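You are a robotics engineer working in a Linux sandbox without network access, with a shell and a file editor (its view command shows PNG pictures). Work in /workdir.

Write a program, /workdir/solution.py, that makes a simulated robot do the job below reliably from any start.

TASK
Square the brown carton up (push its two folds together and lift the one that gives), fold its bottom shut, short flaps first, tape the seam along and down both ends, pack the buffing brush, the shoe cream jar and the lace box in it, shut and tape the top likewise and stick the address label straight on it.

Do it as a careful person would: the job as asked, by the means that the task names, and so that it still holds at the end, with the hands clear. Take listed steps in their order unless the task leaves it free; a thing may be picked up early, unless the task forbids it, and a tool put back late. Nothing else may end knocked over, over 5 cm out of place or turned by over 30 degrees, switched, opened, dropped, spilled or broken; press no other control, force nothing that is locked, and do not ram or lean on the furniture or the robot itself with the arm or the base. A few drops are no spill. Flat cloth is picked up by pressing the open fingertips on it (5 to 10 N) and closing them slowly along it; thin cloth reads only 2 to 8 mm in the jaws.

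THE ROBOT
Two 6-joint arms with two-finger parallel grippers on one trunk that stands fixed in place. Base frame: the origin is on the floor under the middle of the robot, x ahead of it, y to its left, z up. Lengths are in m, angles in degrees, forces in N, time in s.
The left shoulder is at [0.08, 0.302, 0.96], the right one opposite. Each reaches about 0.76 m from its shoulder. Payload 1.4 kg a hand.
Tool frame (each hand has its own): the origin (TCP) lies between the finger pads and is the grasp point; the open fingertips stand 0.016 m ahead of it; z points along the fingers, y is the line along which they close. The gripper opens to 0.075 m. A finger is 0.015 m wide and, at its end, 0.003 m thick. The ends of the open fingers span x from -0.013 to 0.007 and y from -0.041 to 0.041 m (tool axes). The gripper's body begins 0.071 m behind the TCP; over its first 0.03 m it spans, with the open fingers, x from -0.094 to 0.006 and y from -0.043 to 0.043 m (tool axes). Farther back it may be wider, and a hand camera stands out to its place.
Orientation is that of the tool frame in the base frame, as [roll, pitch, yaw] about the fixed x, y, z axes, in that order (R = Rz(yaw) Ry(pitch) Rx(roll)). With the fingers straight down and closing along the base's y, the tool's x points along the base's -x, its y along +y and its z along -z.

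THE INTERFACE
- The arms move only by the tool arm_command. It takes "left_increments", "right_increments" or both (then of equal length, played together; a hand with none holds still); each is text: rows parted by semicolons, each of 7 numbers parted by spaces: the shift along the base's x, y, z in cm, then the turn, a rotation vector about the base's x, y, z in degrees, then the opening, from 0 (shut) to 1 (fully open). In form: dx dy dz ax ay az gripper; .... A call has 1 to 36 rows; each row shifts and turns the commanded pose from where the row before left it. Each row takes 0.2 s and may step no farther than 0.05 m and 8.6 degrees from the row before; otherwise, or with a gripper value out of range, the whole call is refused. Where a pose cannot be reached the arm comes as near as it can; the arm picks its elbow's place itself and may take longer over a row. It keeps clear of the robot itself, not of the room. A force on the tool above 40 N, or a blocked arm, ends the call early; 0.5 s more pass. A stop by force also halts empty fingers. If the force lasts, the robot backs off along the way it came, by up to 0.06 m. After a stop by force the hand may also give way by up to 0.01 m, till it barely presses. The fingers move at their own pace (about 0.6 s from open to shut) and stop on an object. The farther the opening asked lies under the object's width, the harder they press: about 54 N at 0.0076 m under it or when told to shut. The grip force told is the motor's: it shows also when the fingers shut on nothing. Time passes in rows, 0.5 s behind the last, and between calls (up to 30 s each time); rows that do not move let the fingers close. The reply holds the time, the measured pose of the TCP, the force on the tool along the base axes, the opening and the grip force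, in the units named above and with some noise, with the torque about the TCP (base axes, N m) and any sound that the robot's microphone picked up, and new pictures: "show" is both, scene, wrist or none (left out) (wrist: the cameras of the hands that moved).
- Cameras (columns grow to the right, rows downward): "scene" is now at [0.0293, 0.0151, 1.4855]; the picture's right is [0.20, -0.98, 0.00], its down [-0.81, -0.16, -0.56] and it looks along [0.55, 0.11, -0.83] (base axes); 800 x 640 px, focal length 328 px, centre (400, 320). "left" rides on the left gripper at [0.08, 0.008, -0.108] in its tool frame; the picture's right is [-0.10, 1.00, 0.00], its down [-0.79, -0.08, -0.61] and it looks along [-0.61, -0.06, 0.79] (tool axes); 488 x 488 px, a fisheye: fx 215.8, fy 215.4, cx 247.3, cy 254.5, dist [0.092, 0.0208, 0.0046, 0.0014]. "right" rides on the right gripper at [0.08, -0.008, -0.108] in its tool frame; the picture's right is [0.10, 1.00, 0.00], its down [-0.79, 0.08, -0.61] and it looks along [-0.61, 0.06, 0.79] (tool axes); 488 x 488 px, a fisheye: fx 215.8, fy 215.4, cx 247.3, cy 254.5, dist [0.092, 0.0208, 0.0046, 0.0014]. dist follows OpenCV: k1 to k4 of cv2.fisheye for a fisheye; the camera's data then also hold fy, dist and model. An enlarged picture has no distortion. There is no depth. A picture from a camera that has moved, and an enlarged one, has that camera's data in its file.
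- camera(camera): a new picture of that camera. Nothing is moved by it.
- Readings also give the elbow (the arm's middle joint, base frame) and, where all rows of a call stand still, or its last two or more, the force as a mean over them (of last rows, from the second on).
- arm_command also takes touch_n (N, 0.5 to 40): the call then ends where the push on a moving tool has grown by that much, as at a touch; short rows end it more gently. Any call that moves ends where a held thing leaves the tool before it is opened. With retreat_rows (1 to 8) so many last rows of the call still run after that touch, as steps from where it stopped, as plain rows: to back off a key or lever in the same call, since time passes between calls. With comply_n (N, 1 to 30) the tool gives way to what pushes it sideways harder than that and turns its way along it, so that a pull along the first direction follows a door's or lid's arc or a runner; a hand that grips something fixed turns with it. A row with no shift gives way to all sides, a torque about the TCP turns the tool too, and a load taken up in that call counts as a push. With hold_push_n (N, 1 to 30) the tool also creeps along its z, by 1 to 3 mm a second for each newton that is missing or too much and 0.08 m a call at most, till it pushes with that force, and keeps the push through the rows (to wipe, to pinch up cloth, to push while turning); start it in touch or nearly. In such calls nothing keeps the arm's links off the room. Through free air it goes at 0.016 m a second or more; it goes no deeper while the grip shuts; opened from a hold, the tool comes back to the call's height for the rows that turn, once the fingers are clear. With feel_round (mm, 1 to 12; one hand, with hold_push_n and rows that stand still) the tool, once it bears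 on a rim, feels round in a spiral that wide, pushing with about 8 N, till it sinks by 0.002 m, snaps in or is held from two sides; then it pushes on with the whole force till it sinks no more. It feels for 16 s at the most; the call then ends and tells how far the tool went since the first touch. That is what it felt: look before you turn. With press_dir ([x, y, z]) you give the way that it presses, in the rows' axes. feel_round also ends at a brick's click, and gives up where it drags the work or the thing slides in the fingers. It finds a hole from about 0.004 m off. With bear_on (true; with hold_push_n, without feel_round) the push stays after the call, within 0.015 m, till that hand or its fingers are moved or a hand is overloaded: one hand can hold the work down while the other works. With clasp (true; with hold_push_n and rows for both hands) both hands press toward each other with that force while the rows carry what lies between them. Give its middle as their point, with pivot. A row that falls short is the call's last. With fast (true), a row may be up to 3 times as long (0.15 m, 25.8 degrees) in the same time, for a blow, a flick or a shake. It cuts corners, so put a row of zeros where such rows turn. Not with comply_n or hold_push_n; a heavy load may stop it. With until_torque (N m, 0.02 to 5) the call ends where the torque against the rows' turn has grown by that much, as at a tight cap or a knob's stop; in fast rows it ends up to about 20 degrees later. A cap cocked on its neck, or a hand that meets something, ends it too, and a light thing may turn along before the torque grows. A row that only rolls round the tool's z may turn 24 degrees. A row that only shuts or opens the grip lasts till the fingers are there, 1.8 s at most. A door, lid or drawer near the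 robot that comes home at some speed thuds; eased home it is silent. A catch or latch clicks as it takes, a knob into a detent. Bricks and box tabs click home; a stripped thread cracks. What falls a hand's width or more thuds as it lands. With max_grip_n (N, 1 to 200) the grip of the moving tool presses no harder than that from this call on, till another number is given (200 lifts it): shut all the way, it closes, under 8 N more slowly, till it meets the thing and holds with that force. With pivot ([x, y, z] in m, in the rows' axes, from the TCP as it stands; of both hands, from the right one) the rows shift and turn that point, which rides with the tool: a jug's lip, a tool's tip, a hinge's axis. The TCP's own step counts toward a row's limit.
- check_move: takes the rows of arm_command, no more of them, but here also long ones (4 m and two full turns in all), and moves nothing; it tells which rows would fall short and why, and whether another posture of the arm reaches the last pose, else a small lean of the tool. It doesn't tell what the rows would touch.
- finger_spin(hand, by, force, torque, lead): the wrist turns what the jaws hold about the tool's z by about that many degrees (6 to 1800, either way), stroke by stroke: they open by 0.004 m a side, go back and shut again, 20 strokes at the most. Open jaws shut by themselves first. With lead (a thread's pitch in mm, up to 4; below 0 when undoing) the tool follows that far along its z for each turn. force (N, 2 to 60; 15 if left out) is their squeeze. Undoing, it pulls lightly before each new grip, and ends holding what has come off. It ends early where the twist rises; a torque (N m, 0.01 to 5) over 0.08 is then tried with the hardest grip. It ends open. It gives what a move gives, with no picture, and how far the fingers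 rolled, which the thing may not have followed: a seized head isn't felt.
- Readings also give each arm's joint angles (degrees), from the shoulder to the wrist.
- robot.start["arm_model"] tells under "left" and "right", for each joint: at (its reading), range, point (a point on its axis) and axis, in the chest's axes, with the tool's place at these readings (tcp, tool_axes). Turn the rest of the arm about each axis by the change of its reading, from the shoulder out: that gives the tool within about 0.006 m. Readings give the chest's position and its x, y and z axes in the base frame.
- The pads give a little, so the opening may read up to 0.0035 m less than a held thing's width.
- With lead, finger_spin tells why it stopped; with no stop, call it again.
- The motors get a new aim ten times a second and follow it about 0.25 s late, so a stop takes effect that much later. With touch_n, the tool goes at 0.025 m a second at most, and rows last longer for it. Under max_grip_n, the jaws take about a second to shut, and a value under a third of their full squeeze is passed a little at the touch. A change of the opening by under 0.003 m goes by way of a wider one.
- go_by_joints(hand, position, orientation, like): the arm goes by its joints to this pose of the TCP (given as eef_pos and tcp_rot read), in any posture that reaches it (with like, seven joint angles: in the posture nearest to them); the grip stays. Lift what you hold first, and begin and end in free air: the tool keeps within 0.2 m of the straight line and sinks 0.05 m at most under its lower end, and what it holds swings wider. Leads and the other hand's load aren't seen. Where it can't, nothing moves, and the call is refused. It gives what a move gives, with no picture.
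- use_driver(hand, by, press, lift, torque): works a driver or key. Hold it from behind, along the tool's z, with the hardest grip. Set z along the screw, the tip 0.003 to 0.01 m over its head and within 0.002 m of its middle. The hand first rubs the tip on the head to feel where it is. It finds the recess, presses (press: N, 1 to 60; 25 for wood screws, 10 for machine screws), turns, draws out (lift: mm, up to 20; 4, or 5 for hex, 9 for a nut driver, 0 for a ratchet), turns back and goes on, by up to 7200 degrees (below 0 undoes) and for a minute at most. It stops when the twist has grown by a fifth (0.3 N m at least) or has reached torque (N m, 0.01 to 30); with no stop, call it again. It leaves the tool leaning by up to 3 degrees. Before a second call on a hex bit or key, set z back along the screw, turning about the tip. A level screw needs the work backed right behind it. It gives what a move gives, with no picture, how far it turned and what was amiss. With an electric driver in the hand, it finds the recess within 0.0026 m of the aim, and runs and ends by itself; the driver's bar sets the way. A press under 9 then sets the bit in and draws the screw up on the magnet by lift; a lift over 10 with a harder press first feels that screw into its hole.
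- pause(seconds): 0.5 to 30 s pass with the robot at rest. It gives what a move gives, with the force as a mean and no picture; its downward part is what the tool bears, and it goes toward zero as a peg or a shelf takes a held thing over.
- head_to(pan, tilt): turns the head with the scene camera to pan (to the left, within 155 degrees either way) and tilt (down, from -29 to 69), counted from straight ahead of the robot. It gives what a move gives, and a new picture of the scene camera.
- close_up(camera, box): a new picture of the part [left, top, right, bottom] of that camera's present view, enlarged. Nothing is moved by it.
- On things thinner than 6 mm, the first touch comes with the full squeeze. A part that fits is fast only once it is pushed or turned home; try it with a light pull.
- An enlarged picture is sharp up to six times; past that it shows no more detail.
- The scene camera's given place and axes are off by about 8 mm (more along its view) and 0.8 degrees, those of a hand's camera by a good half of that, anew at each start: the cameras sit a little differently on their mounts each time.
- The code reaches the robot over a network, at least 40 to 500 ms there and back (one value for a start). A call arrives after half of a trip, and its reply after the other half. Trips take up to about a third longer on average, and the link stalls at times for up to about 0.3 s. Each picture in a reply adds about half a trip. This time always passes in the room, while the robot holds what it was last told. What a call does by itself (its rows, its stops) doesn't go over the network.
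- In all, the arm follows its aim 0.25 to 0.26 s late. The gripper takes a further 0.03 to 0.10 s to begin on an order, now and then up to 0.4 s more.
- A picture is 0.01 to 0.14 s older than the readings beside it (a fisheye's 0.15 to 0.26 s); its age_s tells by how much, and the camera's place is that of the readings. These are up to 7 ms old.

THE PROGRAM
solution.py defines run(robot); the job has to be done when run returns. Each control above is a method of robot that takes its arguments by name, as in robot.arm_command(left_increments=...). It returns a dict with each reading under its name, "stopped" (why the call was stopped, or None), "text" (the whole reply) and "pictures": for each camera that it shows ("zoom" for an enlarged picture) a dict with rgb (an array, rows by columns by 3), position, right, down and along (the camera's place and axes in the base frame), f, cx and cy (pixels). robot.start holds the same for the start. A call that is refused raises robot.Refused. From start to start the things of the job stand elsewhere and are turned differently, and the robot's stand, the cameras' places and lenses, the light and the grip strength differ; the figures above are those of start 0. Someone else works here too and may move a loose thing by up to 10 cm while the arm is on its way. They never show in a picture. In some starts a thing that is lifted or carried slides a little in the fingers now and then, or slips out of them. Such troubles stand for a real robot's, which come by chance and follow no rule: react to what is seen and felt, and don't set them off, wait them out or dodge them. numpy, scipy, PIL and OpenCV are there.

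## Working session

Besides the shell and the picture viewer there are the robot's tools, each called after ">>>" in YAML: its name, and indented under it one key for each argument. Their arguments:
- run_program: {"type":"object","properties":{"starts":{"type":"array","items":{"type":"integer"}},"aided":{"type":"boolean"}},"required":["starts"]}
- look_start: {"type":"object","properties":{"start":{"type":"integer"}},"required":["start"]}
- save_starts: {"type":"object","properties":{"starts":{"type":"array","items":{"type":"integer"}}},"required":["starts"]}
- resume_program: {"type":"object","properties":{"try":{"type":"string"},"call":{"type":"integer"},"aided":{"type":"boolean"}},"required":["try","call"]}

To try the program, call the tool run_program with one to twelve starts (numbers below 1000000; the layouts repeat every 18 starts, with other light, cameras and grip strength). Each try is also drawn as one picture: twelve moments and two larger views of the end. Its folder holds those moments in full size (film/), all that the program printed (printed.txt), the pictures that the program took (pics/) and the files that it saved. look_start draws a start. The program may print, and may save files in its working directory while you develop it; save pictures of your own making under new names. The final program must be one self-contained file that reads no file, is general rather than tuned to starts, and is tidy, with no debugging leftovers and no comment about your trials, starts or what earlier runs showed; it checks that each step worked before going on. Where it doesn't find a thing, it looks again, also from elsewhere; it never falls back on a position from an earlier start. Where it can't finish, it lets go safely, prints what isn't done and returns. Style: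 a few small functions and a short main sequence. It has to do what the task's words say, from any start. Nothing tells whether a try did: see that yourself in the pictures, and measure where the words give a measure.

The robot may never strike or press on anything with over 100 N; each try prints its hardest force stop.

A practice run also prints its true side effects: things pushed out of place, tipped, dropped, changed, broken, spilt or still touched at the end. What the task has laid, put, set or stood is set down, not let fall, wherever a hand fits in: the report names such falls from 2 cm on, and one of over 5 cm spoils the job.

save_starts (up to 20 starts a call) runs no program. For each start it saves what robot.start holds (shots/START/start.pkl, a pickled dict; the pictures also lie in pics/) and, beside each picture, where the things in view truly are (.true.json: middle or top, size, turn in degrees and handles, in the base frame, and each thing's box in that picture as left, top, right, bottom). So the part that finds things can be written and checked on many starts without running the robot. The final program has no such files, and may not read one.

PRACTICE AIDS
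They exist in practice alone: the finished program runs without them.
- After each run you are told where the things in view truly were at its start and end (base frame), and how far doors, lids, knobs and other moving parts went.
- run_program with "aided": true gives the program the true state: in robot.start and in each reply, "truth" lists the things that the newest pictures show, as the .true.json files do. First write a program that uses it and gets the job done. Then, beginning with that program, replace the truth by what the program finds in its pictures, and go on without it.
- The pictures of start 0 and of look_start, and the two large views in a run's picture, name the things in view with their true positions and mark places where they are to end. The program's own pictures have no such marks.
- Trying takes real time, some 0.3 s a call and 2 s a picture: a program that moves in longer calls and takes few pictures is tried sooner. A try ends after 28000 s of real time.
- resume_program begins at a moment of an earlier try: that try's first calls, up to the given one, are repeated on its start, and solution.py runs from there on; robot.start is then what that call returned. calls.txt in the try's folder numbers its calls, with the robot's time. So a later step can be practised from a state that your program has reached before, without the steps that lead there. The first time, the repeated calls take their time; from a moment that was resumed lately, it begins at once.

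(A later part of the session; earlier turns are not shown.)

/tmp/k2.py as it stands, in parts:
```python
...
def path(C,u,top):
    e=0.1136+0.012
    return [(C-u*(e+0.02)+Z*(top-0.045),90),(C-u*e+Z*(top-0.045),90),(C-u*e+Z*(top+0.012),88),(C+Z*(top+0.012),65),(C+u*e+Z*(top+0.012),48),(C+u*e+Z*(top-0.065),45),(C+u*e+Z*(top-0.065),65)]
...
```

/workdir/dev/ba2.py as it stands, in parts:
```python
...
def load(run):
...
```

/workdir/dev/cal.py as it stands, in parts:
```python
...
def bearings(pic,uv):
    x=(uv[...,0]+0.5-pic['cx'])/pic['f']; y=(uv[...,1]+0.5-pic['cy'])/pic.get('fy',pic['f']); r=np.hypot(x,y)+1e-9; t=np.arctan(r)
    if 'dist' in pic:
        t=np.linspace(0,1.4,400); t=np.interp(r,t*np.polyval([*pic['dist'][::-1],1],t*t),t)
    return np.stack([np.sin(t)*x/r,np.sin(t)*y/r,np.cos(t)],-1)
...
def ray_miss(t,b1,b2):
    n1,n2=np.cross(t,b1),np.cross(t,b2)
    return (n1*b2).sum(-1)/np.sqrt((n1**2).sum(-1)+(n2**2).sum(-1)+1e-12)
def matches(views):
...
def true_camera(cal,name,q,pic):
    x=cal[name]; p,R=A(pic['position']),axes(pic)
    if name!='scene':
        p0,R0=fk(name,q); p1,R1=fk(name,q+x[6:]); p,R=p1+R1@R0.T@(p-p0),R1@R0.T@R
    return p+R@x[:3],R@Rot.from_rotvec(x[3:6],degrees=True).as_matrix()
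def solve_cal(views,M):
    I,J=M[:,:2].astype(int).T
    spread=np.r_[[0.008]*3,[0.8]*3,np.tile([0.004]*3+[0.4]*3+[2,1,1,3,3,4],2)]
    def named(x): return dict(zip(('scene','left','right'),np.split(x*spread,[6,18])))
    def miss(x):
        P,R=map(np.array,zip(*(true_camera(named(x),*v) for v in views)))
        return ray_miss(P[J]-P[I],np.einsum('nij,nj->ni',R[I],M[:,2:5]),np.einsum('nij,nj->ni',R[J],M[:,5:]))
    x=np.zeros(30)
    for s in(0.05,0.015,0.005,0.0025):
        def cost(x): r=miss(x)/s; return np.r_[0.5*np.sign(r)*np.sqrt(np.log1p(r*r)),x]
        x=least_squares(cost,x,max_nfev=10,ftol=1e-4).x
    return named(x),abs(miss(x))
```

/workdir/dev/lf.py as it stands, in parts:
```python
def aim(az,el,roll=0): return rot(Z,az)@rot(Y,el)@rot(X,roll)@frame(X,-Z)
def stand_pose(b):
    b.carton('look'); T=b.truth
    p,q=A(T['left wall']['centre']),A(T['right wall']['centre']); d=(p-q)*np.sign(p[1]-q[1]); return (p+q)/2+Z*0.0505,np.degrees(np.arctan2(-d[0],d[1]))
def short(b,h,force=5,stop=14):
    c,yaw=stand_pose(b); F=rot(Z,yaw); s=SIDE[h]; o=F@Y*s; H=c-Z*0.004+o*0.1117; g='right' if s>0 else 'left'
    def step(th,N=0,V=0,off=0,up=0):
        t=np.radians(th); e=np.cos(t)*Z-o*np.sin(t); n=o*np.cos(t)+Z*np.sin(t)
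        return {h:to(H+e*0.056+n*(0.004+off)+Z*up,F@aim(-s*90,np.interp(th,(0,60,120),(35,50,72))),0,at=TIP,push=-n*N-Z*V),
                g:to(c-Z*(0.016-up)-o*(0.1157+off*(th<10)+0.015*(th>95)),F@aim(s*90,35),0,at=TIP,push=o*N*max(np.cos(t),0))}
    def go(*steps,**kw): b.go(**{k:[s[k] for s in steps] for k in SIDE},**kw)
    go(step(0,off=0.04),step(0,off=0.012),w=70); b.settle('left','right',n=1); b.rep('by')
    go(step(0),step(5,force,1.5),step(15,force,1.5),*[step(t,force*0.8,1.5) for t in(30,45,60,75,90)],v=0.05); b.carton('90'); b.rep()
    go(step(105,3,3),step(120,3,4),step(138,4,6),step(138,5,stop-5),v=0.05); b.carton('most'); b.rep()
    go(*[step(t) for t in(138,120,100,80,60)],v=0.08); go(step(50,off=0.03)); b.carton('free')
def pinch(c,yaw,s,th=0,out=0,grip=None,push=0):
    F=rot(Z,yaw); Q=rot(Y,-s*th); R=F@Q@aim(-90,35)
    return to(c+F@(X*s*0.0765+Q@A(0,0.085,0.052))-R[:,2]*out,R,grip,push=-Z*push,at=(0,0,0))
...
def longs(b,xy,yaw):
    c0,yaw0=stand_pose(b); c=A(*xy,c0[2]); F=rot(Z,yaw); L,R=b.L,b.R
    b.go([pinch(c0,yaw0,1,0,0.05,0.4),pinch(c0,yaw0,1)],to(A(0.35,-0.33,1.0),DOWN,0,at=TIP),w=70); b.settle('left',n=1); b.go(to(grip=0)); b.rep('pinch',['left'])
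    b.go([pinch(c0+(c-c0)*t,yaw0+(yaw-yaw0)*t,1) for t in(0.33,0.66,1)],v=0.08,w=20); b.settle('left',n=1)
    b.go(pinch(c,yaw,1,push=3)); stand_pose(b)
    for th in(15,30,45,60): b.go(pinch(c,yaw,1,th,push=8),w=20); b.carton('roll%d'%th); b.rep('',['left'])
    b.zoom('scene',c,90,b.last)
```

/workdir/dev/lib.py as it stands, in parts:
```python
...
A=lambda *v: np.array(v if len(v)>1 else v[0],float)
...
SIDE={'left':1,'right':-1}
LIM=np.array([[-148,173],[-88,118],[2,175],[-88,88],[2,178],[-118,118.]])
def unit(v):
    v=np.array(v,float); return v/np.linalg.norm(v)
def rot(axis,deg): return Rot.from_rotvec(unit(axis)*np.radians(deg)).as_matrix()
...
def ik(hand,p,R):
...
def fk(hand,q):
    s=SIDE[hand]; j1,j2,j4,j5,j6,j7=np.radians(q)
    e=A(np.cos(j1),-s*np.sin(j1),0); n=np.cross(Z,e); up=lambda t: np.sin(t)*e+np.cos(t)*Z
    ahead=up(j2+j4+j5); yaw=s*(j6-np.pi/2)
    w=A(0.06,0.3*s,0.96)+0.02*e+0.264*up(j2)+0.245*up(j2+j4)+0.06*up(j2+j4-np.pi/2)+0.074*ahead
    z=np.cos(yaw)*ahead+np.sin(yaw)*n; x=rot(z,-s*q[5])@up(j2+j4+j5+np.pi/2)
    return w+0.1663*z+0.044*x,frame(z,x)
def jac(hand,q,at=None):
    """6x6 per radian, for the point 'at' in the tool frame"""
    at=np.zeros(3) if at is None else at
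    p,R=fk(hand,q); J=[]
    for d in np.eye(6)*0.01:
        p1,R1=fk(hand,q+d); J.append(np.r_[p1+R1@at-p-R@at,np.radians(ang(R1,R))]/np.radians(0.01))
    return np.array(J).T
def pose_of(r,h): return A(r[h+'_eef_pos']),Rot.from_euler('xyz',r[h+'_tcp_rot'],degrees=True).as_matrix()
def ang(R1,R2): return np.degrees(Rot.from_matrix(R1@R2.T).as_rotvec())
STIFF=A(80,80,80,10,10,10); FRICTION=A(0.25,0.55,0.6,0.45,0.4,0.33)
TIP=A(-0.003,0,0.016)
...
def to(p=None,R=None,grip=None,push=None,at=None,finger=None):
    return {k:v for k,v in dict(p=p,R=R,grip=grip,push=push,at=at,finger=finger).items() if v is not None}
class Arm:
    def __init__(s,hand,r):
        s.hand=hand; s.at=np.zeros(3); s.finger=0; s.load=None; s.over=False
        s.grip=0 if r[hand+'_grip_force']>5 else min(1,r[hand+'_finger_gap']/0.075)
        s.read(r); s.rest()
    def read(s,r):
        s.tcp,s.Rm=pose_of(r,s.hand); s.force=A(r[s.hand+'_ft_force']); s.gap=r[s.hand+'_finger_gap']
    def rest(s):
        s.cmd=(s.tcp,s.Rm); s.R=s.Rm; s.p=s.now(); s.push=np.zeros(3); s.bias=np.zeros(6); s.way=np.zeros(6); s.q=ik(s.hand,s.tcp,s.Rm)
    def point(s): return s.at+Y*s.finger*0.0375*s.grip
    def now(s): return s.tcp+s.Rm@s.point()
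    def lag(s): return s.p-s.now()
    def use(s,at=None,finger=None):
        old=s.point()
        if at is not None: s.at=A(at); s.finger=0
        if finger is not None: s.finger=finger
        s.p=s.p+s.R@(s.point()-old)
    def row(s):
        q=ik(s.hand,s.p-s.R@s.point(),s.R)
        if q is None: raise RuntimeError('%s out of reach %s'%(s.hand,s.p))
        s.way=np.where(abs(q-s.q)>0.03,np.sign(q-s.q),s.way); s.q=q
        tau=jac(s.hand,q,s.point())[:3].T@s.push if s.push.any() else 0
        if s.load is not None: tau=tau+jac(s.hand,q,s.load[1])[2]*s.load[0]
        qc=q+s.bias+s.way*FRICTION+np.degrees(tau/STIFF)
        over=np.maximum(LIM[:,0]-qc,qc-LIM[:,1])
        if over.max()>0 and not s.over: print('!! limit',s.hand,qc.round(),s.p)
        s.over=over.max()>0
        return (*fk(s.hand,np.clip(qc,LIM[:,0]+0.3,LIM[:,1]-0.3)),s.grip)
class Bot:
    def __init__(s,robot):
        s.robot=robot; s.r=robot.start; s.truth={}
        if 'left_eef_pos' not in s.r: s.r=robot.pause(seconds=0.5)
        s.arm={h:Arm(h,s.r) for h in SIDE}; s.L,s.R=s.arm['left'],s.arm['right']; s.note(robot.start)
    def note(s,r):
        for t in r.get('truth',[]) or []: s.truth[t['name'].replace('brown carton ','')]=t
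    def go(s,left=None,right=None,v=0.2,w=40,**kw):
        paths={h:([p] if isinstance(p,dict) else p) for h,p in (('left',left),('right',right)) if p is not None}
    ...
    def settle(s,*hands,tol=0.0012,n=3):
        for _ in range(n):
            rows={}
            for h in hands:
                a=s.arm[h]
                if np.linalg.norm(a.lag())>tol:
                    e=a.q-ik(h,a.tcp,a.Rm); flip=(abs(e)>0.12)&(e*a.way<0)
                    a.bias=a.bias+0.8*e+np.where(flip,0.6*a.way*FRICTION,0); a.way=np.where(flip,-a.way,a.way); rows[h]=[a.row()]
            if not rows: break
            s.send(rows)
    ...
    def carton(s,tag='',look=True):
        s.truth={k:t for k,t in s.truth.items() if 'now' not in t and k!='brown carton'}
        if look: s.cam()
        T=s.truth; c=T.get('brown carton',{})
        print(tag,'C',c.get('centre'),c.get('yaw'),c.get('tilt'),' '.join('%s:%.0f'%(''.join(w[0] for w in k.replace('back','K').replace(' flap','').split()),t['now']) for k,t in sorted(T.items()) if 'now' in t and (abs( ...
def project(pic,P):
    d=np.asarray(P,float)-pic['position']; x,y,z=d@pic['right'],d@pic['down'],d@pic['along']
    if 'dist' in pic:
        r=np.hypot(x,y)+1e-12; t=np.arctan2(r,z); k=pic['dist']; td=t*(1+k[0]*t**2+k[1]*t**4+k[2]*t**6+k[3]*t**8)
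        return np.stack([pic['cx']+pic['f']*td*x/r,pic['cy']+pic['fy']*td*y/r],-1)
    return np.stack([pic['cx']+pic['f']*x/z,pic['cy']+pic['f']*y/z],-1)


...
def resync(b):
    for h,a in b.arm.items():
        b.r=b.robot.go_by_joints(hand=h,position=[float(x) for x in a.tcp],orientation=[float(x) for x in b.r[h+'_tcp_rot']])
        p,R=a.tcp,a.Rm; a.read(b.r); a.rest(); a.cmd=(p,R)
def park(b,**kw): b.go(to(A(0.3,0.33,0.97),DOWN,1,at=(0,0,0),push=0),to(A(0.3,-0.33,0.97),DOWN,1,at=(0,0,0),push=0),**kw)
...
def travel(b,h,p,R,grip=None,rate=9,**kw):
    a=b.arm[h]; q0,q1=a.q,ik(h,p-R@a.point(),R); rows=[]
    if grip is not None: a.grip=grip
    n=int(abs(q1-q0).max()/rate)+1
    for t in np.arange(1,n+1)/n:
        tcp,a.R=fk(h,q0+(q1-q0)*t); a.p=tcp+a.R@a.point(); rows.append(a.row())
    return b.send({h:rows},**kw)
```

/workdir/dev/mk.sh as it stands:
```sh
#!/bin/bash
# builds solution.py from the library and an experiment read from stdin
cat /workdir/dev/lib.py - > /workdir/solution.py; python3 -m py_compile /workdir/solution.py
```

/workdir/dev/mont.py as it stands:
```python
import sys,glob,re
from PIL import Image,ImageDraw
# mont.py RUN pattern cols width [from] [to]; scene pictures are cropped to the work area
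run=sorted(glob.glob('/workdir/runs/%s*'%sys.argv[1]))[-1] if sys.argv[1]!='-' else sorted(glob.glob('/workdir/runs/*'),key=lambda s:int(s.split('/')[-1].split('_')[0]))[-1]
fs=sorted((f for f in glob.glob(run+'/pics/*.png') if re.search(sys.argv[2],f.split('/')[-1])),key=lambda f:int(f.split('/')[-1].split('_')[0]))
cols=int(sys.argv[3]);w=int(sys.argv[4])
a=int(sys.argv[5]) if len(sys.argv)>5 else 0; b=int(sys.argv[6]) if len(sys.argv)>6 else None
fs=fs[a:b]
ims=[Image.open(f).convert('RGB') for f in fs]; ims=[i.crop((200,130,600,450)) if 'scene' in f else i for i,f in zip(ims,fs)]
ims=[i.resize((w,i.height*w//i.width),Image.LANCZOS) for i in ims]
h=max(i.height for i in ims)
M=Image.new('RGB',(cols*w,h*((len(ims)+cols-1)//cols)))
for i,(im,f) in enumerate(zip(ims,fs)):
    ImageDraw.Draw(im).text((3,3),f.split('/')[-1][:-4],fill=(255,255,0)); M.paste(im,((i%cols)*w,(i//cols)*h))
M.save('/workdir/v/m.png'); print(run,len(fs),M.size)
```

```bash
cd /workdir; cat > /tmp/t4.py <<'E'
import sys,pickle,time; sys.path.insert(0,'/workdir/dev')
from lib import *
exec(open('/workdir/dev/cal.py').read())
d=pickle.load(open('runs/041_start14/cal.pkl','rb')); V=d['views']; T=d['truth']; full=pickle.load(open('/tmp/cal14.pkl','rb'))
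pic=V[0]['pic']; p,R=true_camera(full,'scene',0,pic); fixed=dict(pic,position=p,right=R[:,0],down=R[:,1],along=R[:,2])
im=cv2.resize(pic['rgb'][...,::-1],None,fx=3,fy=3,interpolation=cv2.INTER_CUBIC)
for k in('back bottom flap','back top flap','left top flap','left bottom flap','address label','lace box','buffing brush','leaflet','red tape gun'):
    t=T[k]; print(k,t['centre'],t.get('size'),t.get('yaw'))
    if 'size' not in t: continue
    F=rot(Z,t.get('yaw',0)); h=A(t['size'])/2; P=np.array([A(t['centre'])+F@(h*(a,b,1)) for a,b in((1,1),(1,-1),(-1,-1),(-1,1))])
    for c,col in((pic,(0,0,255)),(fixed,(0,255,0))): cv2.polylines(im,[(project(c,P)*3).astype(np.int32)],True,col,1)
cv2.imwrite('v/a.png',im[450:1200,550:1850]); print(T['back top flap'])
E
python3 /tmp/t4.py
```

```text
back bottom flap [0.341, -0.176, 0.751] None None
back top flap [0.518, -0.161, 0.751] None None
left top flap [0.498, 0.023, 0.748] None None
left bottom flap [0.329, 0.009, 0.748] None None
address label [0.518, 0.237, 0.815] [0.076, 0.114, 0.0] -98.0
lace box [0.396, 0.291, 0.752] [0.085, 0.045, 0.024] 132.0
buffing brush [0.392, 0.166, 0.757] [0.12, 0.042, 0.034] -3.0
leaflet [0.736, -0.05, 0.873] [0.42, 0.193, 0.265] -89.0
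red tape gun [0.556, -0.381, 0.769] [0.307, 0.125, 0.058] 8.0
{'name': 'brown carton back top flap', 'centre': [0.518, -0.161, 0.751], 'handles': [[0.547, -0.158, 0.751]], 'moves': 'turns', 'axis': [-0.08, 1.0, 0.0], 'pivot': [0.48, -0.164, 0.751], 'now': 0.0, 'shut_open': [90.0, 0.0]}
```

View /workdir/v/a.png

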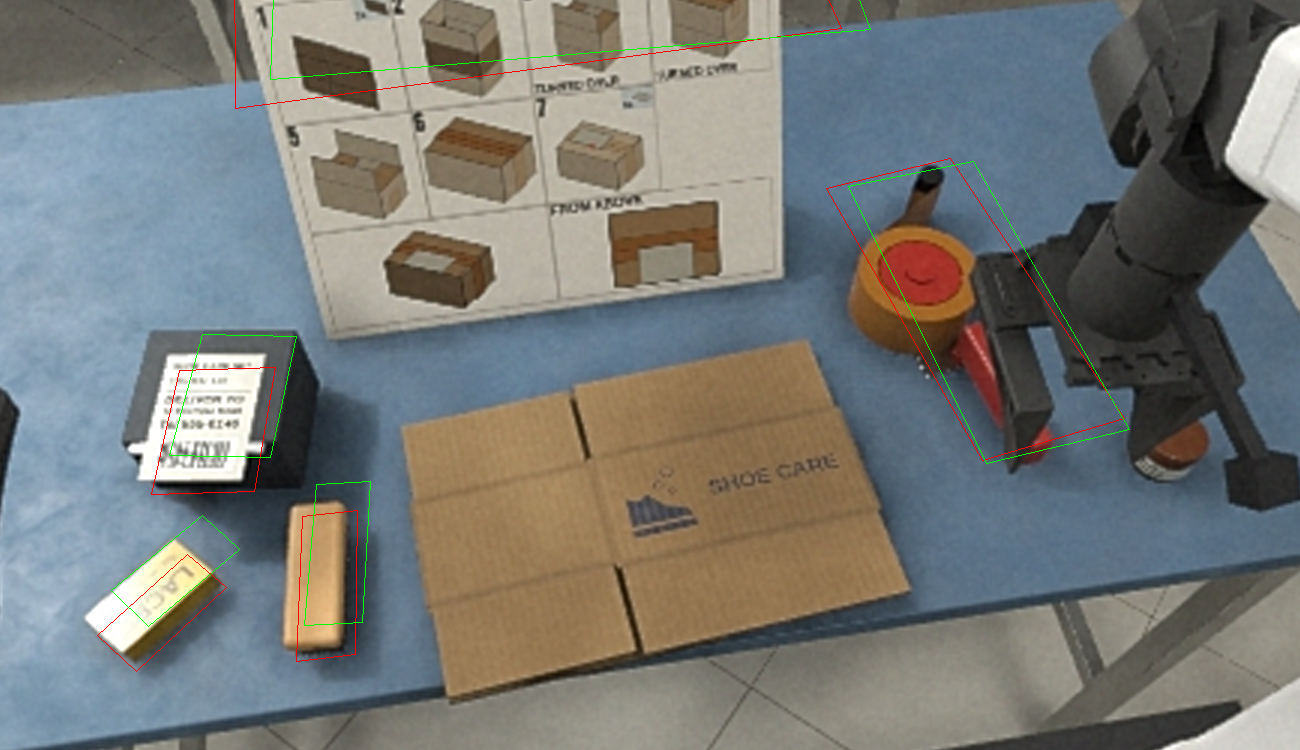

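```bash
cd /workdir; cat > dev/chk.py <<'E'
import sys,pickle,time; sys.path.insert(0,'/workdir/dev')
from lib import *
exec(open('/workdir/dev/cal.py').read())
def load(run):
    d=pickle.load(open('runs/%s/cal.pkl'%run,'rb')); V=d['views']
    return [(v['kind'],np.delete(v['r'].get(v['kind']+'_joint angles',[0]*7),2),v['pic']) for v in V],d['truth']
def points(views,M,cal):
    I,J=M[:,:2].astype(int).T; P,R=map(np.array,zip(*(true_camera(cal,*v) for v in views)))
    a,b=np.einsum('nij,nj->ni',R[I],M[:,2:5]),np.einsum('nij,nj->ni',R[J],M[:,5:]); t=P[J]-P[I]; n=np.cross(a,b); s=(n*n).sum(1)
    X_=P[I]+a*((np.cross(t,b)*n).sum(1)/s)[:,None]; ok=(s>0.25**2)&(abs(ray_miss(t,a,b))<0.004); return X_[ok],J[ok]
if __name__=='__main__':
    views,T=load('041_start14'); M=matches(views); pickle.dump(M,open('/tmp/M14.pkl','wb')); cal=pickle.load(open('/tmp/cal14.pkl','rb')); X_,J=points(views,M,cal)
    X_=X_@rot(Z,2.8)
    for k,r in(('address label',0.035),('lace box',0.03),('back wall',0.08),('red tape gun',0.06)):
        c=A(T[k]['centre']); m=np.linalg.norm(X_[:,:2]-c[:2],axis=1)<r; print(k,c,m.sum(),np.percentile(X_[m,2],[25,50,75]).round(4),'scene',np.median(X_[m&(J<3),2]).round(4),np.median(X_[m,:2],0))
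E
python3 dev/chk.py 2>&1 | grep -v Warn
```

```text
address label [0.518 0.237 0.815] 822 [0.8079 0.81   0.8117] scene 0.8105 [0.5195 0.2351]
lace box [0.396 0.291 0.752] 530 [0.7573 0.76   0.7619] scene 0.7618 [0.3938 0.2833]
back wall [ 0.429 -0.169  0.751] 2575 [0.7435 0.7449 0.7465] scene 0.7448 [ 0.4199 -0.1237]
red tape gun [ 0.556 -0.381  0.769] 44 [0.7379 0.7657 0.7764] scene 0.7559 [ 0.5428 -0.3725]
```

```bash
cd /workdir; cat > /tmp/t4.py <<'E'
import sys; sys.path.insert(0,'/workdir/dev')
from chk import *
d=pickle.load(open('runs/041_start14/cal.pkl','rb')); V=d['views']; T=d['truth']; full=pickle.load(open('/tmp/cal14.pkl','rb'))
pic=V[0]['pic']; p,R=true_camera(full,'scene',0,pic); fixed=dict(pic,position=p+Z*0.006,right=R[:,0],down=R[:,1],along=R[:,2])
# corners picked from the enlarged picture (crop origin 550,450, x3)
w=T['back wall']; a=-A(w['axis']); a[2]=0; a=unit(a); l=np.cross(Z,a); r=A(w['pivot']); r[2]=0.7525
print(w)
px=np.array([(807,341),(909,591),(403,426),(165,354),(266,354),(245,480),(137,480)])
uv=(px+(550,450))/3-0.5; ray=bearings(pic,uv)@R.T; z=A([0.7525]*2+[0.748]+[0.815]*4); P=fixed['position']+ray*((z-fixed['position'][2])/ray[:,2])[:,None]
t=T['address label']; F=rot(Z,t['yaw']); Q=[r+a*0.127,r-a*0.127,r+a*0.127+l*0.374]+[A(t['centre'])+F@A(u*0.038,v*0.057,0) for u,v in((-1,1),(1,1),(1,-1),(-1,-1))]; Q=np.array(Q)
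print(P[:,:2].round(3).tolist(),Q[:,:2].round(3).tolist())
p,q=P[:,0]+1j*P[:,1],Q[:,0]+1j*Q[:,1]; k=((p-p.mean())*(q-q.mean()).conj()).sum(); e=k/abs(k); print(np.degrees(np.angle(e)),p.mean()-e*q.mean(),(p-p.mean()-e*(q-q.mean()))*1e3)
E
python3 /tmp/t4.py
```

```text
{'name': 'brown carton back wall', 'centre': [0.429, -0.169, 0.751], 'moves': 'turns', 'axis': [-1.0, -0.08, 0.0], 'pivot': [0.439, -0.278, 0.749], 'now': 178.0, 'shut_open': [90.0, 0.0]}
[[0.568, -0.24], [0.317, -0.271], [0.522, 0.121], [0.569, 0.297], [0.559, 0.217], [0.442, 0.228], [0.452, 0.308]] [[0.566, -0.268], [0.312, -0.288], [0.536, 0.105], [0.58, 0.267], [0.569, 0.191], [0.456, 0.207], [0.467, 0.283]]
1.8491950038973926 (-0.005594975769731281+0.007278570538059789j) [-0.7021+2.2646j  1.3936-0.2586j -4.505 -8.424j   3.3292+4.8887j  2.1224+0.225j  -1.5357-1.6007j -0.1023+2.9051j]
```

```bash
cd /workdir; cat > /tmp/t5.py <<'E'
import sys; sys.path.insert(0,'/workdir/dev')
from ba2 import *
V,P,R,D=load('041_start14')
# general model: each arm has its own base shift and joint gains
def run(base,gain,link):
    def errs(x):
        g=x[:7]; G=Rot.from_rotvec(g[3:6]).as_matrix(); out=[]
        for d in D:
            a=x[13:37] if d['h']=='left' else x[37:61]
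            q=d['q']+a[:6]+x[7:13]*d['tau']+gain*a[15:21]*(d['q']-A(20,20,90,40,90,0))/50; p,Rt=fk(d['h'],q)
            pc=p+base*a[12:15]+Rt@(d['mp']+a[6:9]); Rc=Rt@Rot.from_rotvec(a[9:12]).as_matrix()@d['mR']
            o=A(0.4,0,0.9); out.append(np.r_[(o+g[:3]+(1+g[6])*G@(d['p']-o)-pc)*1e3,ang(G@d['R'],Rc)*5])
        return np.array(out)
    W=np.r_[[0.1]*7,[0.5]*6,np.tile([1/3]*6+[1/0.004]*3+[1/0.008]*3+[1/0.02]*3+[1]*6+[1]*3,2)]
    s=least_squares(lambda x:np.r_[errs(x).ravel(),W*x],np.zeros(61),loss='soft_l1',f_scale=1.5,x_scale=1/np.maximum(W,1)); x=s.x; e=errs(x)
    print(base,gain,'cost %.0f'%s.cost,'rms',e[:,:3].std(0).round(1),(e[:,3:].std(0)/5).round(2),'scale',x[6].round(4),'c',x[7:13].round(2))
    for a in(x[13:37],x[37:61]): print('   ',a[:6].round(2),(a[6:9]*1e3).round(1),'base',(a[12:15]*1e3).round(1),'gain',a[15:21].round(2))
run(0,0,0); run(1,0,0); run(0,1,0); run(1,1,0)
E
python3 /tmp/t5.py
```

```text
0 0 cost 77 rms [0.8 0.8 0.6] [0.19 0.11 0.17] scale 0.0024 c [-0.    0.05  0.04  0.62  1.29  0.  ]
    [-2.12  0.2   0.12  2.84  1.22 -5.86] [-6.3  1.   1.9] base [0. 0. 0.] gain [ 0. -0.  0.  0.  0. -0.]
    [ 2.16  0.27 -0.47 -2.21 -0.65  1.69] [-1.7 -1.7  5.9] base [0. 0. 0.] gain [0. 0. 0. 0. 0. 0.]
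1 0 cost 70 rms [0.6 0.8 0.5] [0.19 0.1  0.17] scale -0.0009 c [-0.    0.06  0.06  0.56  1.28  0.  ]
    [-0.9  -0.09  0.28  2.88  1.19 -5.96] [-6.3  0.9  1.5] base [ 6.9 -1.8 -0.4] gain [ 0. -0. -0. -0. -0. -0.]
    [ 0.74  0.02 -0.22 -2.3  -0.72  1.63] [-2.  -2.   5.6] base [-6.9  1.8  0.4] gain [0. 0. 0. 0. 0. 0.]
0 1 cost 57 rms [0.6 0.8 0.5] [0.12 0.07 0.16] scale 0.0046 c [-0.    0.11  0.08  0.64  2.89 -0.  ]
    [-2.1   0.04 -0.42  2.96  1.26 -5.96] [-5.8  0.8  1.6] base [-0.  0.  0.] gain [-0.13 -0.37  0.19  0.03  0.17 -0.08]
    [ 2.05 -0.03 -0.9  -2.05 -0.67  1.69] [-1.3 -1.9  5.7] base [-0. -0.  0.] gain [-0.    0.17  0.51  0.35  0.53 -0.03]
1 1 cost 53 rms [0.6 0.8 0.4] [0.12 0.07 0.15] scale -0.001 c [-0.    0.05  0.08  0.47  2.83 -0.  ]
    [-0.87  0.19  0.03  2.88  1.25 -6.  ] [-6.3  0.8  1.3] base [ 6.6 -1.8  0. ] gain [-0.2  -0.27 -0.13 -0.18  0.13 -0.09]
    [ 0.73  0.12 -0.42 -2.16 -0.72  1.65] [-1.9 -2.   5.4] base [-6.6  1.8 -0. ] gain [-0.07  0.24  0.16  0.13  0.5  -0.05]
```

```bash
cd /workdir; python3 - <<'E'
s=open('dev/cal.py').read()
s=s.replace("fk(name,q+x[6:]); p,R=p1+R1@R0.T@(p-p0)","fk(name,q+x[6:12]); p,R=p1+x[12:]+R1@R0.T@(p-p0)")
s=s.replace("[2,1,1,3,3,4],2)]","[0.5,0.5,0.5,3,3,4]+[0.012,0.012,0.006],2)]").replace("[6,18]","[6,21]").replace("np.zeros(30)","np.zeros(36)")
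open('dev/cal.py','w').write(s)
E
cat > /tmp/t3.py <<'E'
import sys; sys.path.insert(0,'/workdir/dev')
from chk import *
views,T=load('041_start14'); M=pickle.load(open('/tmp/M14.pkl','rb')); full,r=solve_cal(views,M[::3]); print(np.median(r))
for k,x in full.items(): print(k,(x[:3]*1e3).round(1),x[3:12].round(2).tolist(),(x[12:]*1e3).round(1))
pickle.dump(full,open('/tmp/cal14.pkl','wb'))
def top(views,M,cal):
    P,J=points(views,M,cal); m=(np.linalg.norm(P[:,:2]-(0.42,-0.1),axis=1)<0.15)&(abs(P[:,2]-0.75)<0.025); return 0.7525-np.median(P[m,2])
P,J=points(views,M,full); dz=top(views,M,full); print('dz',dz)
for k,r in(('address label',0.035),('lace box',0.03)):
    c=A(T[k]['centre']); m=np.linalg.norm(P[:,:2]-c[:2],axis=1)<r; print(k,c,np.median(P[m],0)+Z*dz)
pic=views[0][2]; p,R=true_camera(full,'scene',0,pic); p=p+Z*dz
px=np.array([(807,341),(909,591),(403,426),(165,354),(266,354),(245,480),(137,480)])
uv=(px+(550,450))/3-0.5; ray=bearings(pic,uv)@R.T; z=A([0.7525]*2+[0.748]+[0.815]*4); P=p+ray*((z-p[2])/ray[:,2])[:,None]
Q=A([[0.566,-0.268],[0.312,-0.288],[0.536,0.105],[0.58,0.267],[0.569,0.191],[0.456,0.207],[0.467,0.283]]); print(((P[:,:2]-Q)*1e3).round().tolist())
rng=np.random.default_rng(0)
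def rel(c,dz):
    "tool points as the scene camera's table map sees them"
    p,R=true_camera(c,*views[0]); p=p+Z*dz; ray=bearings(pic,A([(400,340),(250,330),(560,330)]))@R.T; S=p+ray*((0.8-p[2])/ray[:,2])[:,None]
    return np.array([fk(h,q+c[h][6:12])[0]+c[h][12:]+Z*dz-S[0] for h,q,_ in views[3:]]),S-S[0]
e0,s0=rel(full,dz)
for n in(7,10):
  for rep in range(4):
    keep=[0,1,2]+sorted(3+rng.choice(26,n,False))+sorted(29+rng.choice(26,n,False)); idx=-np.ones(len(views),int); idx[keep]=range(len(keep))
    m=M[(idx[M[:,0].astype(int)]>=0)&(idx[M[:,1].astype(int)]>=0)].copy(); m[:,:2]=idx[m[:,:2].astype(int)]; vs=[views[k] for k in keep]
    c,r=solve_cal(vs,m); e,s=rel(c,top(vs,m,c)); e=(e-e0)*1e3
    print(n,len(m),'tcp mean',e.mean(0).round(1),'max',abs(e).max(0).round(1),'scene',(abs(s-s0).max(0)*1e3).round(1)[:2])
E
python3 /tmp/t3.py
```

```text
0.001807826710374174
scene [ 1.1  0.7 -9.4] [-0.52, 0.45, -1.1] []
left [-0.1  5.   2.4] [0.14, -0.16, -0.07, 0.06, 0.51, 0.28, 2.94, 1.19, -6.05] [17.5  0.4 -5.9]
right [-4.  -2.9  4.2] [-0.15, 0.16, -0.21, -0.02, 1.02, 0.03, -2.64, -0.73, 2.12] [-5.5 -0.   1.5]
dz 0.008179323861222887
address label [0.518 0.237 0.815] [0.5215 0.2408 0.8161]
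lace box [0.396 0.291 0.752] [0.3977 0.2896 0.765 ]
[[-1.0, 9.0], [1.0, 7.0], [-3.0, -2.0], [6.0, 11.0], [4.0, 7.0], [0.0, 6.0], [2.0, 10.0]]
7 4328 tcp mean [-3.  -2.7 -0.8] max [6.  4.3 4.5] scene [0.7 4.2]
7 4114 tcp mean [-0.4 -0.4  0.9] max [1.5 1.2 2.7] scene [0.5 1. ]
7 5689 tcp mean [ 1.7 -1.6 -1.9] max [5.5 3.7 4.1] scene [1.4 2.5]
7 3972 tcp mean [-0.5 -1.  -1.3] max [1.7 1.8 3.6] scene [1.  0.5]
10 8239 tcp mean [-0.1 -0.9  0.3] max [1.2 2.  3.2] scene [0.5 1.8]
10 9055 tcp mean [-0.7 -0.9 -0.2] max [1.6 3.1 0.8] scene [0.5 1.4]
10 8859 tcp mean [ 0.1 -1.6 -2.7] max [1.6 2.7 4.2] scene [1.2 2.2]
10 8212 tcp mean [-0.7 -0.4  0.9] max [2.3 1.7 2.3] scene [0.8 1.1]
```

```bash
cd /workdir; python3 - <<'E'
import pickle,numpy as np
s=open('dev/lib.py').read()
i=s.index('class Arm:'); j=s.index('class Bot:')
s=s[:i]+'''FLEX=A(0,0.05,0.05,0.6,1.3,1.3)
CAL={k:np.zeros(15) for k in('scene','left','right')}
class Arm:
    def __init__(s,hand,r):
        s.hand=hand; s.at=np.zeros(3); s.finger=0; s.load=None; s.over=False; s.bend=np.zeros(6)
        s.grip=0 if r[hand+'_grip_force']>5 else min(1,r[hand+'_finger_gap']/0.075)
        s.read(r); s.rest()
    def read(s,r):
        s.told=pose_of(r,s.hand); q=ik(s.hand,*s.told); s.joints=np.delete(r[s.hand+'_joint angles'],2) if q is None else q
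        s.qm=s.joints+CAL[s.hand][6:12]+s.bend; s.tcp,s.Rm=s.pose(s.qm); s.force=A(r[s.hand+'_ft_force']); s.gap=r[s.hand+'_finger_gap']
    def pose(s,q): p,R=fk(s.hand,q); return p+CAL[s.hand][12:],R
    def solve(s,tcp,R): return ik(s.hand,tcp-CAL[s.hand][12:],R)
    def rest(s):
        s.cmd=s.told; s.R=s.Rm; s.p=s.now(); s.push=np.zeros(3); s.bias=np.zeros(6); s.way=np.zeros(6); s.q=s.qm
    def point(s): return s.at+Y*s.finger*0.0375*s.grip
    def now(s): return s.tcp+s.Rm@s.point()
    def lag(s): return s.p-s.now()
    def use(s,at=None,finger=None):
        old=s.point()
        if at is not None: s.at=A(at); s.finger=0
        if finger is not None: s.finger=finger
        s.p=s.p+s.R@(s.point()-old)
    def row(s):
        q=s.solve(s.p-s.R@s.point(),s.R)
        if q is None: raise RuntimeError('%s out of reach %s'%(s.hand,s.p))
        s.way=np.where(abs(q-s.q)>0.03,np.sign(q-s.q),s.way); s.q=q
        tau=jac(s.hand,q,s.point())[:3].T@s.push if s.push.any() else np.zeros(6)
        if s.load is not None: tau=tau+jac(s.hand,q,s.load[1])[2]*s.load[0]
        s.bend=-FLEX*tau; qc=q-CAL[s.hand][6:12]-s.bend+s.bias+s.way*FRICTION+np.degrees(tau/STIFF)
        over=np.maximum(LIM[:,0]-qc,qc-LIM[:,1])
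        if over.max()>0 and not s.over: print('!! limit',s.hand,qc.round(),s.p)
        s.over=over.max()>0
        return (*fk(s.hand,np.clip(qc,LIM[:,0]+0.3,LIM[:,1]-0.3)),s.grip)
'''+s[j:]
s=s.replace("e=a.q-ik(h,a.tcp,a.Rm)","e=a.q-a.qm")
s=s.replace("""position=[float(x) for x in a.tcp],orientation=[float(x) for x in b.r[h+'_tcp_rot']])
        p,R=a.tcp,a.Rm;""","""position=[float(x) for x in a.told[0]],orientation=[float(x) for x in b.r[h+'_tcp_rot']])
        p,R=a.told;""")
s=s.replace("q0,q1=a.q,ik(h,p-R@a.point(),R)","q0,q1=a.q,a.solve(p-R@a.point(),R)").replace("tcp,a.R=fk(h,q0+(q1-q0)*t)","tcp,a.R=a.pose(q0+(q1-q0)*t)")
c=pickle.load(open('/tmp/cal14.pkl','rb'))
for h in('left','right'): c[h][12:]+=(-0.002,-0.007,0.008)
s+="CAL14=dict(%s)\n"%','.join('%s=A(%s)'%(k,np.round(v,4).tolist()) for k,v in c.items())
open('dev/lib.py','w').write(s)
s=open('dev/lf.py').read()
i=s.index('def short'); j=s.index('def pinch')
s=s[:i]+'''def short(b,h,force=5.5,stop=14):
    c,yaw=stand_pose(b); F=rot(Z,yaw); s=SIDE[h]; o=F@Y*s; H=c-Z*0.004+o*0.1117; g='right' if s>0 else 'left'
    def step(th,N=0,V=0,off=0):
        t=np.radians(th); e=np.cos(t)*Z-o*np.sin(t); n=o*np.cos(t)+Z*np.sin(t)
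        return {h:to(H+e*0.052+n*(0.005+off),F@aim(-s*90,np.interp(th,(0,60,120),(35,55,72))),0,at=TIP,push=-n*N-Z*V),
                g:to(c-Z*0.03-o*(0.1157+off*(th<10)+0.015*(th>95)),F@aim(s*90,35),0,at=TIP,push=o*N*max(np.cos(t),0))}
    def go(*steps,**kw): b.go(**{k:[s[k] for s in steps] for k in SIDE},**kw)
    go(step(0,off=0.04),step(0,off=0.012),w=70); b.settle('left','right',n=1); b.rep('by')
    go(step(0),step(5,force,2),step(15,force,2),step(30,3,2.5),step(45,2,3),step(60,1,4),step(75,0,4),step(90,0,4),v=0.05); b.carton('90'); b.rep()
    go(step(105,0,4),step(120,0,5),v=0.05); b.carton('120'); b.rep('',[h])
    go(step(138,1,7),step(138,2,stop),v=0.05); b.carton('most'); b.rep('',[h])
    go(*[step(t) for t in(138,120,100,80,60)],v=0.08); go(step(50,off=0.03)); b.carton('free')
'''+s[j:]
open('dev/lf.py','w').write(s)
E
(cat dev/lf.py; cat <<'E'
def run(robot):
    CAL.update(CAL14); b=Bot(robot); resync(b); short(b,'left',stop=11); short(b,'right',stop=18); longs(b,(0.43,-0.06),27)
E
) | dev/mk.sh
```

```text
(no output)
```

>>> resume_program:
  try: "032_start14"
  call: 74
  aided: true

```text
start 14: the program crashed; ended at 163 s after 27 calls; force stops 0; side effects: care carton left bottom is still touched; picture: runs/042_start14/film.png
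truly, at the start (base frame, m): buffing brush middle [0.392, 0.166, 0.757], turned -3.0 degrees; brown carton inside top [0.372, -0.023, 0.818], turned -85.0 degrees; shoe cream jar middle [0.402, -0.534, 0.76], turned -166.0 degrees; lace box middle [0.396, 0.291, 0.752], turned 132.0 degrees; address label middle [0.518, 0.237, 0.815], turned -98.0 degrees; brown carton back bottom flap middle [0.341, -0.176, 0.751], turned to 0.0 degrees (shut 90.0, open 0.0); brown carton front bottom flap middle [0.328, -0.027, 0.742], turned to 0.0 degrees (shut 90.0, open 0.0); brown carton left bottom flap middle [0.329, 0.009, 0.748], turned to 0.0 degrees (shut 90.0, open 0.0); brown carton back wall middle [0.429, -0.169, 0.751], turned to 178.0 degrees (shut 90.0, open 0.0); brown carton left wall middle [0.413, 0.016, 0.748], turned to 2.0 degrees (shut 90.0, open 0.0); brown carton back top flap middle [0.518, -0.161, 0.751], turned to 0.0 degrees (shut 90.0, open 0.0); brown carton front top flap middle [0.505, -0.012, 0.742], turned to 0.0 degrees (shut 90.0, open 0.0); brown carton left top flap middle [0.498, 0.023, 0.748], turned to 0.0 degrees (shut 90.0, open 0.0); label feeder middle [0.543, 0.233, 0.777], turned -98.0 degrees; red tape gun middle [0.556, -0.381, 0.769], turned 8.0 degrees; leaflet middle [0.736, -0.05, 0.873], turned -89.0 degrees
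truly, at the end (base frame, m): brown carton middle [0.326, 0.135, 0.866], turned -111.0 degrees; buffing brush middle [0.359, 0.426, 0.757], turned -6.0 degrees; brown carton inside top [0.398, 0.108, 0.911], turned -111.0 degrees; shoe cream jar middle [0.401, -0.534, 0.76], turned -166.0 degrees; lace box middle [0.396, 0.291, 0.752], turned 132.0 degrees; address label middle [0.518, 0.252, 0.815], turned -105.0 degrees; brown carton left bottom flap middle [0.426, 0.183, 0.892], turned to 123.4 degrees (shut 90.0, open 0.0); brown carton left wall middle [0.438, 0.213, 0.866], turned to 90.5 degrees (shut 90.0, open 0.0); brown carton right bottom flap middle [0.361, 0.01, 0.951], turned to 10.7 degrees (shut 90.0, open 0.0); brown carton back wall middle [0.47, 0.082, 0.866], turned to 89.5 degrees (shut 90.0, open 0.0); brown carton back bottom flap middle [0.471, 0.081, 0.955], turned to -1.4 degrees (shut 90.0, open 0.0); brown carton left top flap middle [0.437, 0.212, 0.782], turned to 1.5 degrees (shut 90.0, open 0.0); brown carton front bottom flap middle [0.326, 0.135, 0.955], turned to 0.1 degrees (shut 90.0, open 0.0); brown carton right wall middle [0.359, 0.003, 0.866], turned to 90.5 degrees (shut 90.0, open 0.0); brown carton back top flap middle [0.47, 0.082, 0.778], turned to 0.6 degrees (shut 90.0, open 0.0); brown carton front top flap middle [0.326, 0.134, 0.778], turned to 1.0 degrees (shut 90.0, open 0.0)
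truly, parts that move: brown carton back bottom flap turns from 90 (shut) to 0 (open) degrees: 0 at the start, -3.9 to 0.2 on the way, -1.4 at the end; brown carton front bottom flap turns from 90 (shut) to 0 (open) degrees: 0 at the start, 0 to 0.2 on the way, 0.1 at the end; brown carton left bottom flap turns from 90 (shut) to 0 (open) degrees: 0 at the start, -0.1 to 123.4 on the way, 123.4 at the end; brown carton back wall turns from 90 (shut) to 0 (open) degrees: 178 at the start, 87.2 to 178 on the way, 89.5 at the end; brown carton left wall turns from 90 (shut) to 0 (open) degrees: 2 at the start, 2 to 92.8 on the way, 90.5 at the end; brown carton back top flap turns from 90 (shut) to 0 (open) degrees: 0 at the start, -0.3 to 1.7 on the way, 0.6 at the end; brown carton front top flap turns from 90 (shut) to 0 (open) degrees: 0 at the start, 0 to 1.5 on the way, 1 at the end; brown carton left top flap turns from 90 (shut) to 0 (open) degrees: 0 at the start, 0 to 2.1 on the way, 1.5 at the end
 lag [2.8 1.  6.4] [-0. -1.  0.] F [-3.  1.  2.]
most C [0.34, 0.055, 0.866] -96.0 90 Kw:93 ft:1 lb:64 lw:87 rw:87
        t138 l [0.404 0.053 0.851] lag [ 16.  -20.8  26.6] [-5. -4. -0.] F [-1.  1.  1.]
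free C [0.34, 0.055, 0.866] -96.0 90 Kw:93 ft:1 lb:64 lw:87 rw:87
look C [0.34, 0.055, 0.866] -96.0 90 Kw:93 ft:1 lb:64 lw:87 rw:87
by      t148 l [0.432 0.163 0.898] lag [ -1.2   6.9 -11.5] [ 3.  1. -0.] F [-2.  0.  8.] | r [ 0.402 -0.084  0.965] lag [-0.3 -1.2 -0.4] [-0. -0. -0.] F [-3. -0. -2.]
90 C [0.325, 0.135, 0.866] -113.0 90 Kt:1 Kw:91 lb:120 lt:1 lw:89 rb:3 rw:89
        t152 l [0.426 0.15  0.891] lag [ 3.4  7.9 -4.2] [1. 1. 1.] F [-3. -3.  1.] | r [ 0.405 -0.045  0.931] lag [  5.1  29.2 -13.5] [ 4. -2.  3.] F [ -7. -12.   9.]
120 C [0.325, 0.136, 0.867] -111.0 90 Kw:90 ft:2 lb:123 lt:2 lw:90 rb:3 rw:90
        t154 r [ 0.412 -0.044  0.932] lag [ -2.7  23.3 -41. ] [1. 2. 3.] F [ -6. -13.  19.]
most C [0.328, 0.135, 0.867] -109.0 90 Kb:-4 Kw:91 ft:1 lb:122 lt:2 lw:89 rb:24 rw:89
        t156 r [ 0.417 -0.041  0.898] lag [ -8.8  11.3 -20.4] [1. 2. 2.] F [-3. -4. 24.]
free C [0.326, 0.135, 0.866] -111.0 90 Kb:-1 Kw:90 lb:123 lt:2 lw:90 rb:11 rw:90
look C [0.326, 0.135, 0.866] -111.0 90 Kb:-1 Kw:90 lb:123 lt:2 lw:90 rb:11 rw:90
!! limit left [  -0.   42.   65.   88.   39. -107.] [0.4728 0.1858 0.9452]
Traceback (most recent call last):
  File "solution.py", line 220, in run
    CAL.update(CAL14); b=Bot(robot); resync(b); short(b,'left',stop=11); short(b,'right',stop=18); longs(b,(0.43,-0.06),27)
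                                                                                                   ~~~~~^^^^^^^^^^^^^^^^^^^
  File "solution.py", line 214, in longs
    b.go([pinch(c0,yaw0,1,0,0.05,0.4),pinch(c0,yaw0,1)],to(A(0.35,-0.33,1.0),DOWN,0,at=TIP),w=70); b.settle('left',n=1); b.go(to(grip=0)); b.rep('pinch',['left'])
    ~~~~^^^^^^^^^^^^^^^^^^^^^^^^^^^^^^^^^^^^^^^^^^^^^^^^^^^^^^^^^^^^^^^^^^^^^^^^^^^^^^^^^^^^^^^^^
  File "solution.py", line 115, in go
    rows[h].append(a.row())
                   ~~~~~^^
  File "solution.py", line 83, in row
    if q is None: raise RuntimeError('%s out of reach %s'%(s.hand,s.p))
                  ^^^^^^^^^^^^^^^^^^^^^^^^^^^^^^^^^^^^^^^^^^^^^^^^^^^^^
RuntimeError: left out of reach [0.504  0.1957 0.9842]
```

```bash
cd /workdir; head -7 runs/042_start14/printed.txt; python3 dev/mont.py 042 'zoom|scene' 4 400 1 5; cat runs/042_start14/calls.txt | sed -n 76,92p | cut -c1-150; ls runs/042_start14/film
```

```text
look C [0.336, -0.038, 0.866] -95.0 90 Kw:87 ft:1 lw:93 rw:93
by      t130 l [0.423 0.086 0.965] lag [ 2.2  0.6 -0.8] [-0. -0.  0.] F [-1. -1. -2.] | r [ 0.399 -0.168  0.885] lag [ 1.3 -0.1  1.4] [ 0. -0. -0.] F [ 1. -1. -1.]
90 C [0.338, -0.026, 0.866] -96.0 90 Kw:91 ft:1 lb:90 lw:89 rw:89
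        t134 l [0.421 0.025 0.919] lag [-2.5 -6.6 -2. ] [-1.  0. -1.] F [-2.  4.  4.] | r [ 0.401 -0.154  0.886] lag [ 1.  -2.2  0.6] [-0. -0.  0.] F [ 2. -1. -1.]
120 C [0.341, -0.005, 0.866] -97.0 90 Kw:92 ft:1 lb:118 lw:88 rw:88
        t136 l [0.417 0.022 0.884] lag [2.8 1.  6.4] [-0. -1.  0.] F [-3.  1.  2.]
most C [0.34, 0.055, 0.866] -96.0 90 Kw:93 ft:1 lb:64 lw:87 rw:87
/workdir/runs/042_start14 4 (1600, 320)
76 122.6 s go_by_joints
77 123.0 s camera
78 128.6 s arm_command
79 129.7 s arm_command
80 133.8 s arm_command
81 134.1 s camera
82 136.0 s arm_command
83 136.3 s camera
84 138.2 s arm_command
85 138.5 s camera
86 142.2 s arm_command
87 143.3 s arm_command
88 143.6 s camera
89 144.1 s camera
90 146.5 s arm_command
91 147.5 s arm_command
92 151.6 s arm_command
00_120s.png
01_120s.png
02_130s.png
03_134s.png
04_136s.png
05_138s.png
06_144s.png
07_152s.png
08_154s.png
09_157s.png
10_163s.png
11_163s.png
```

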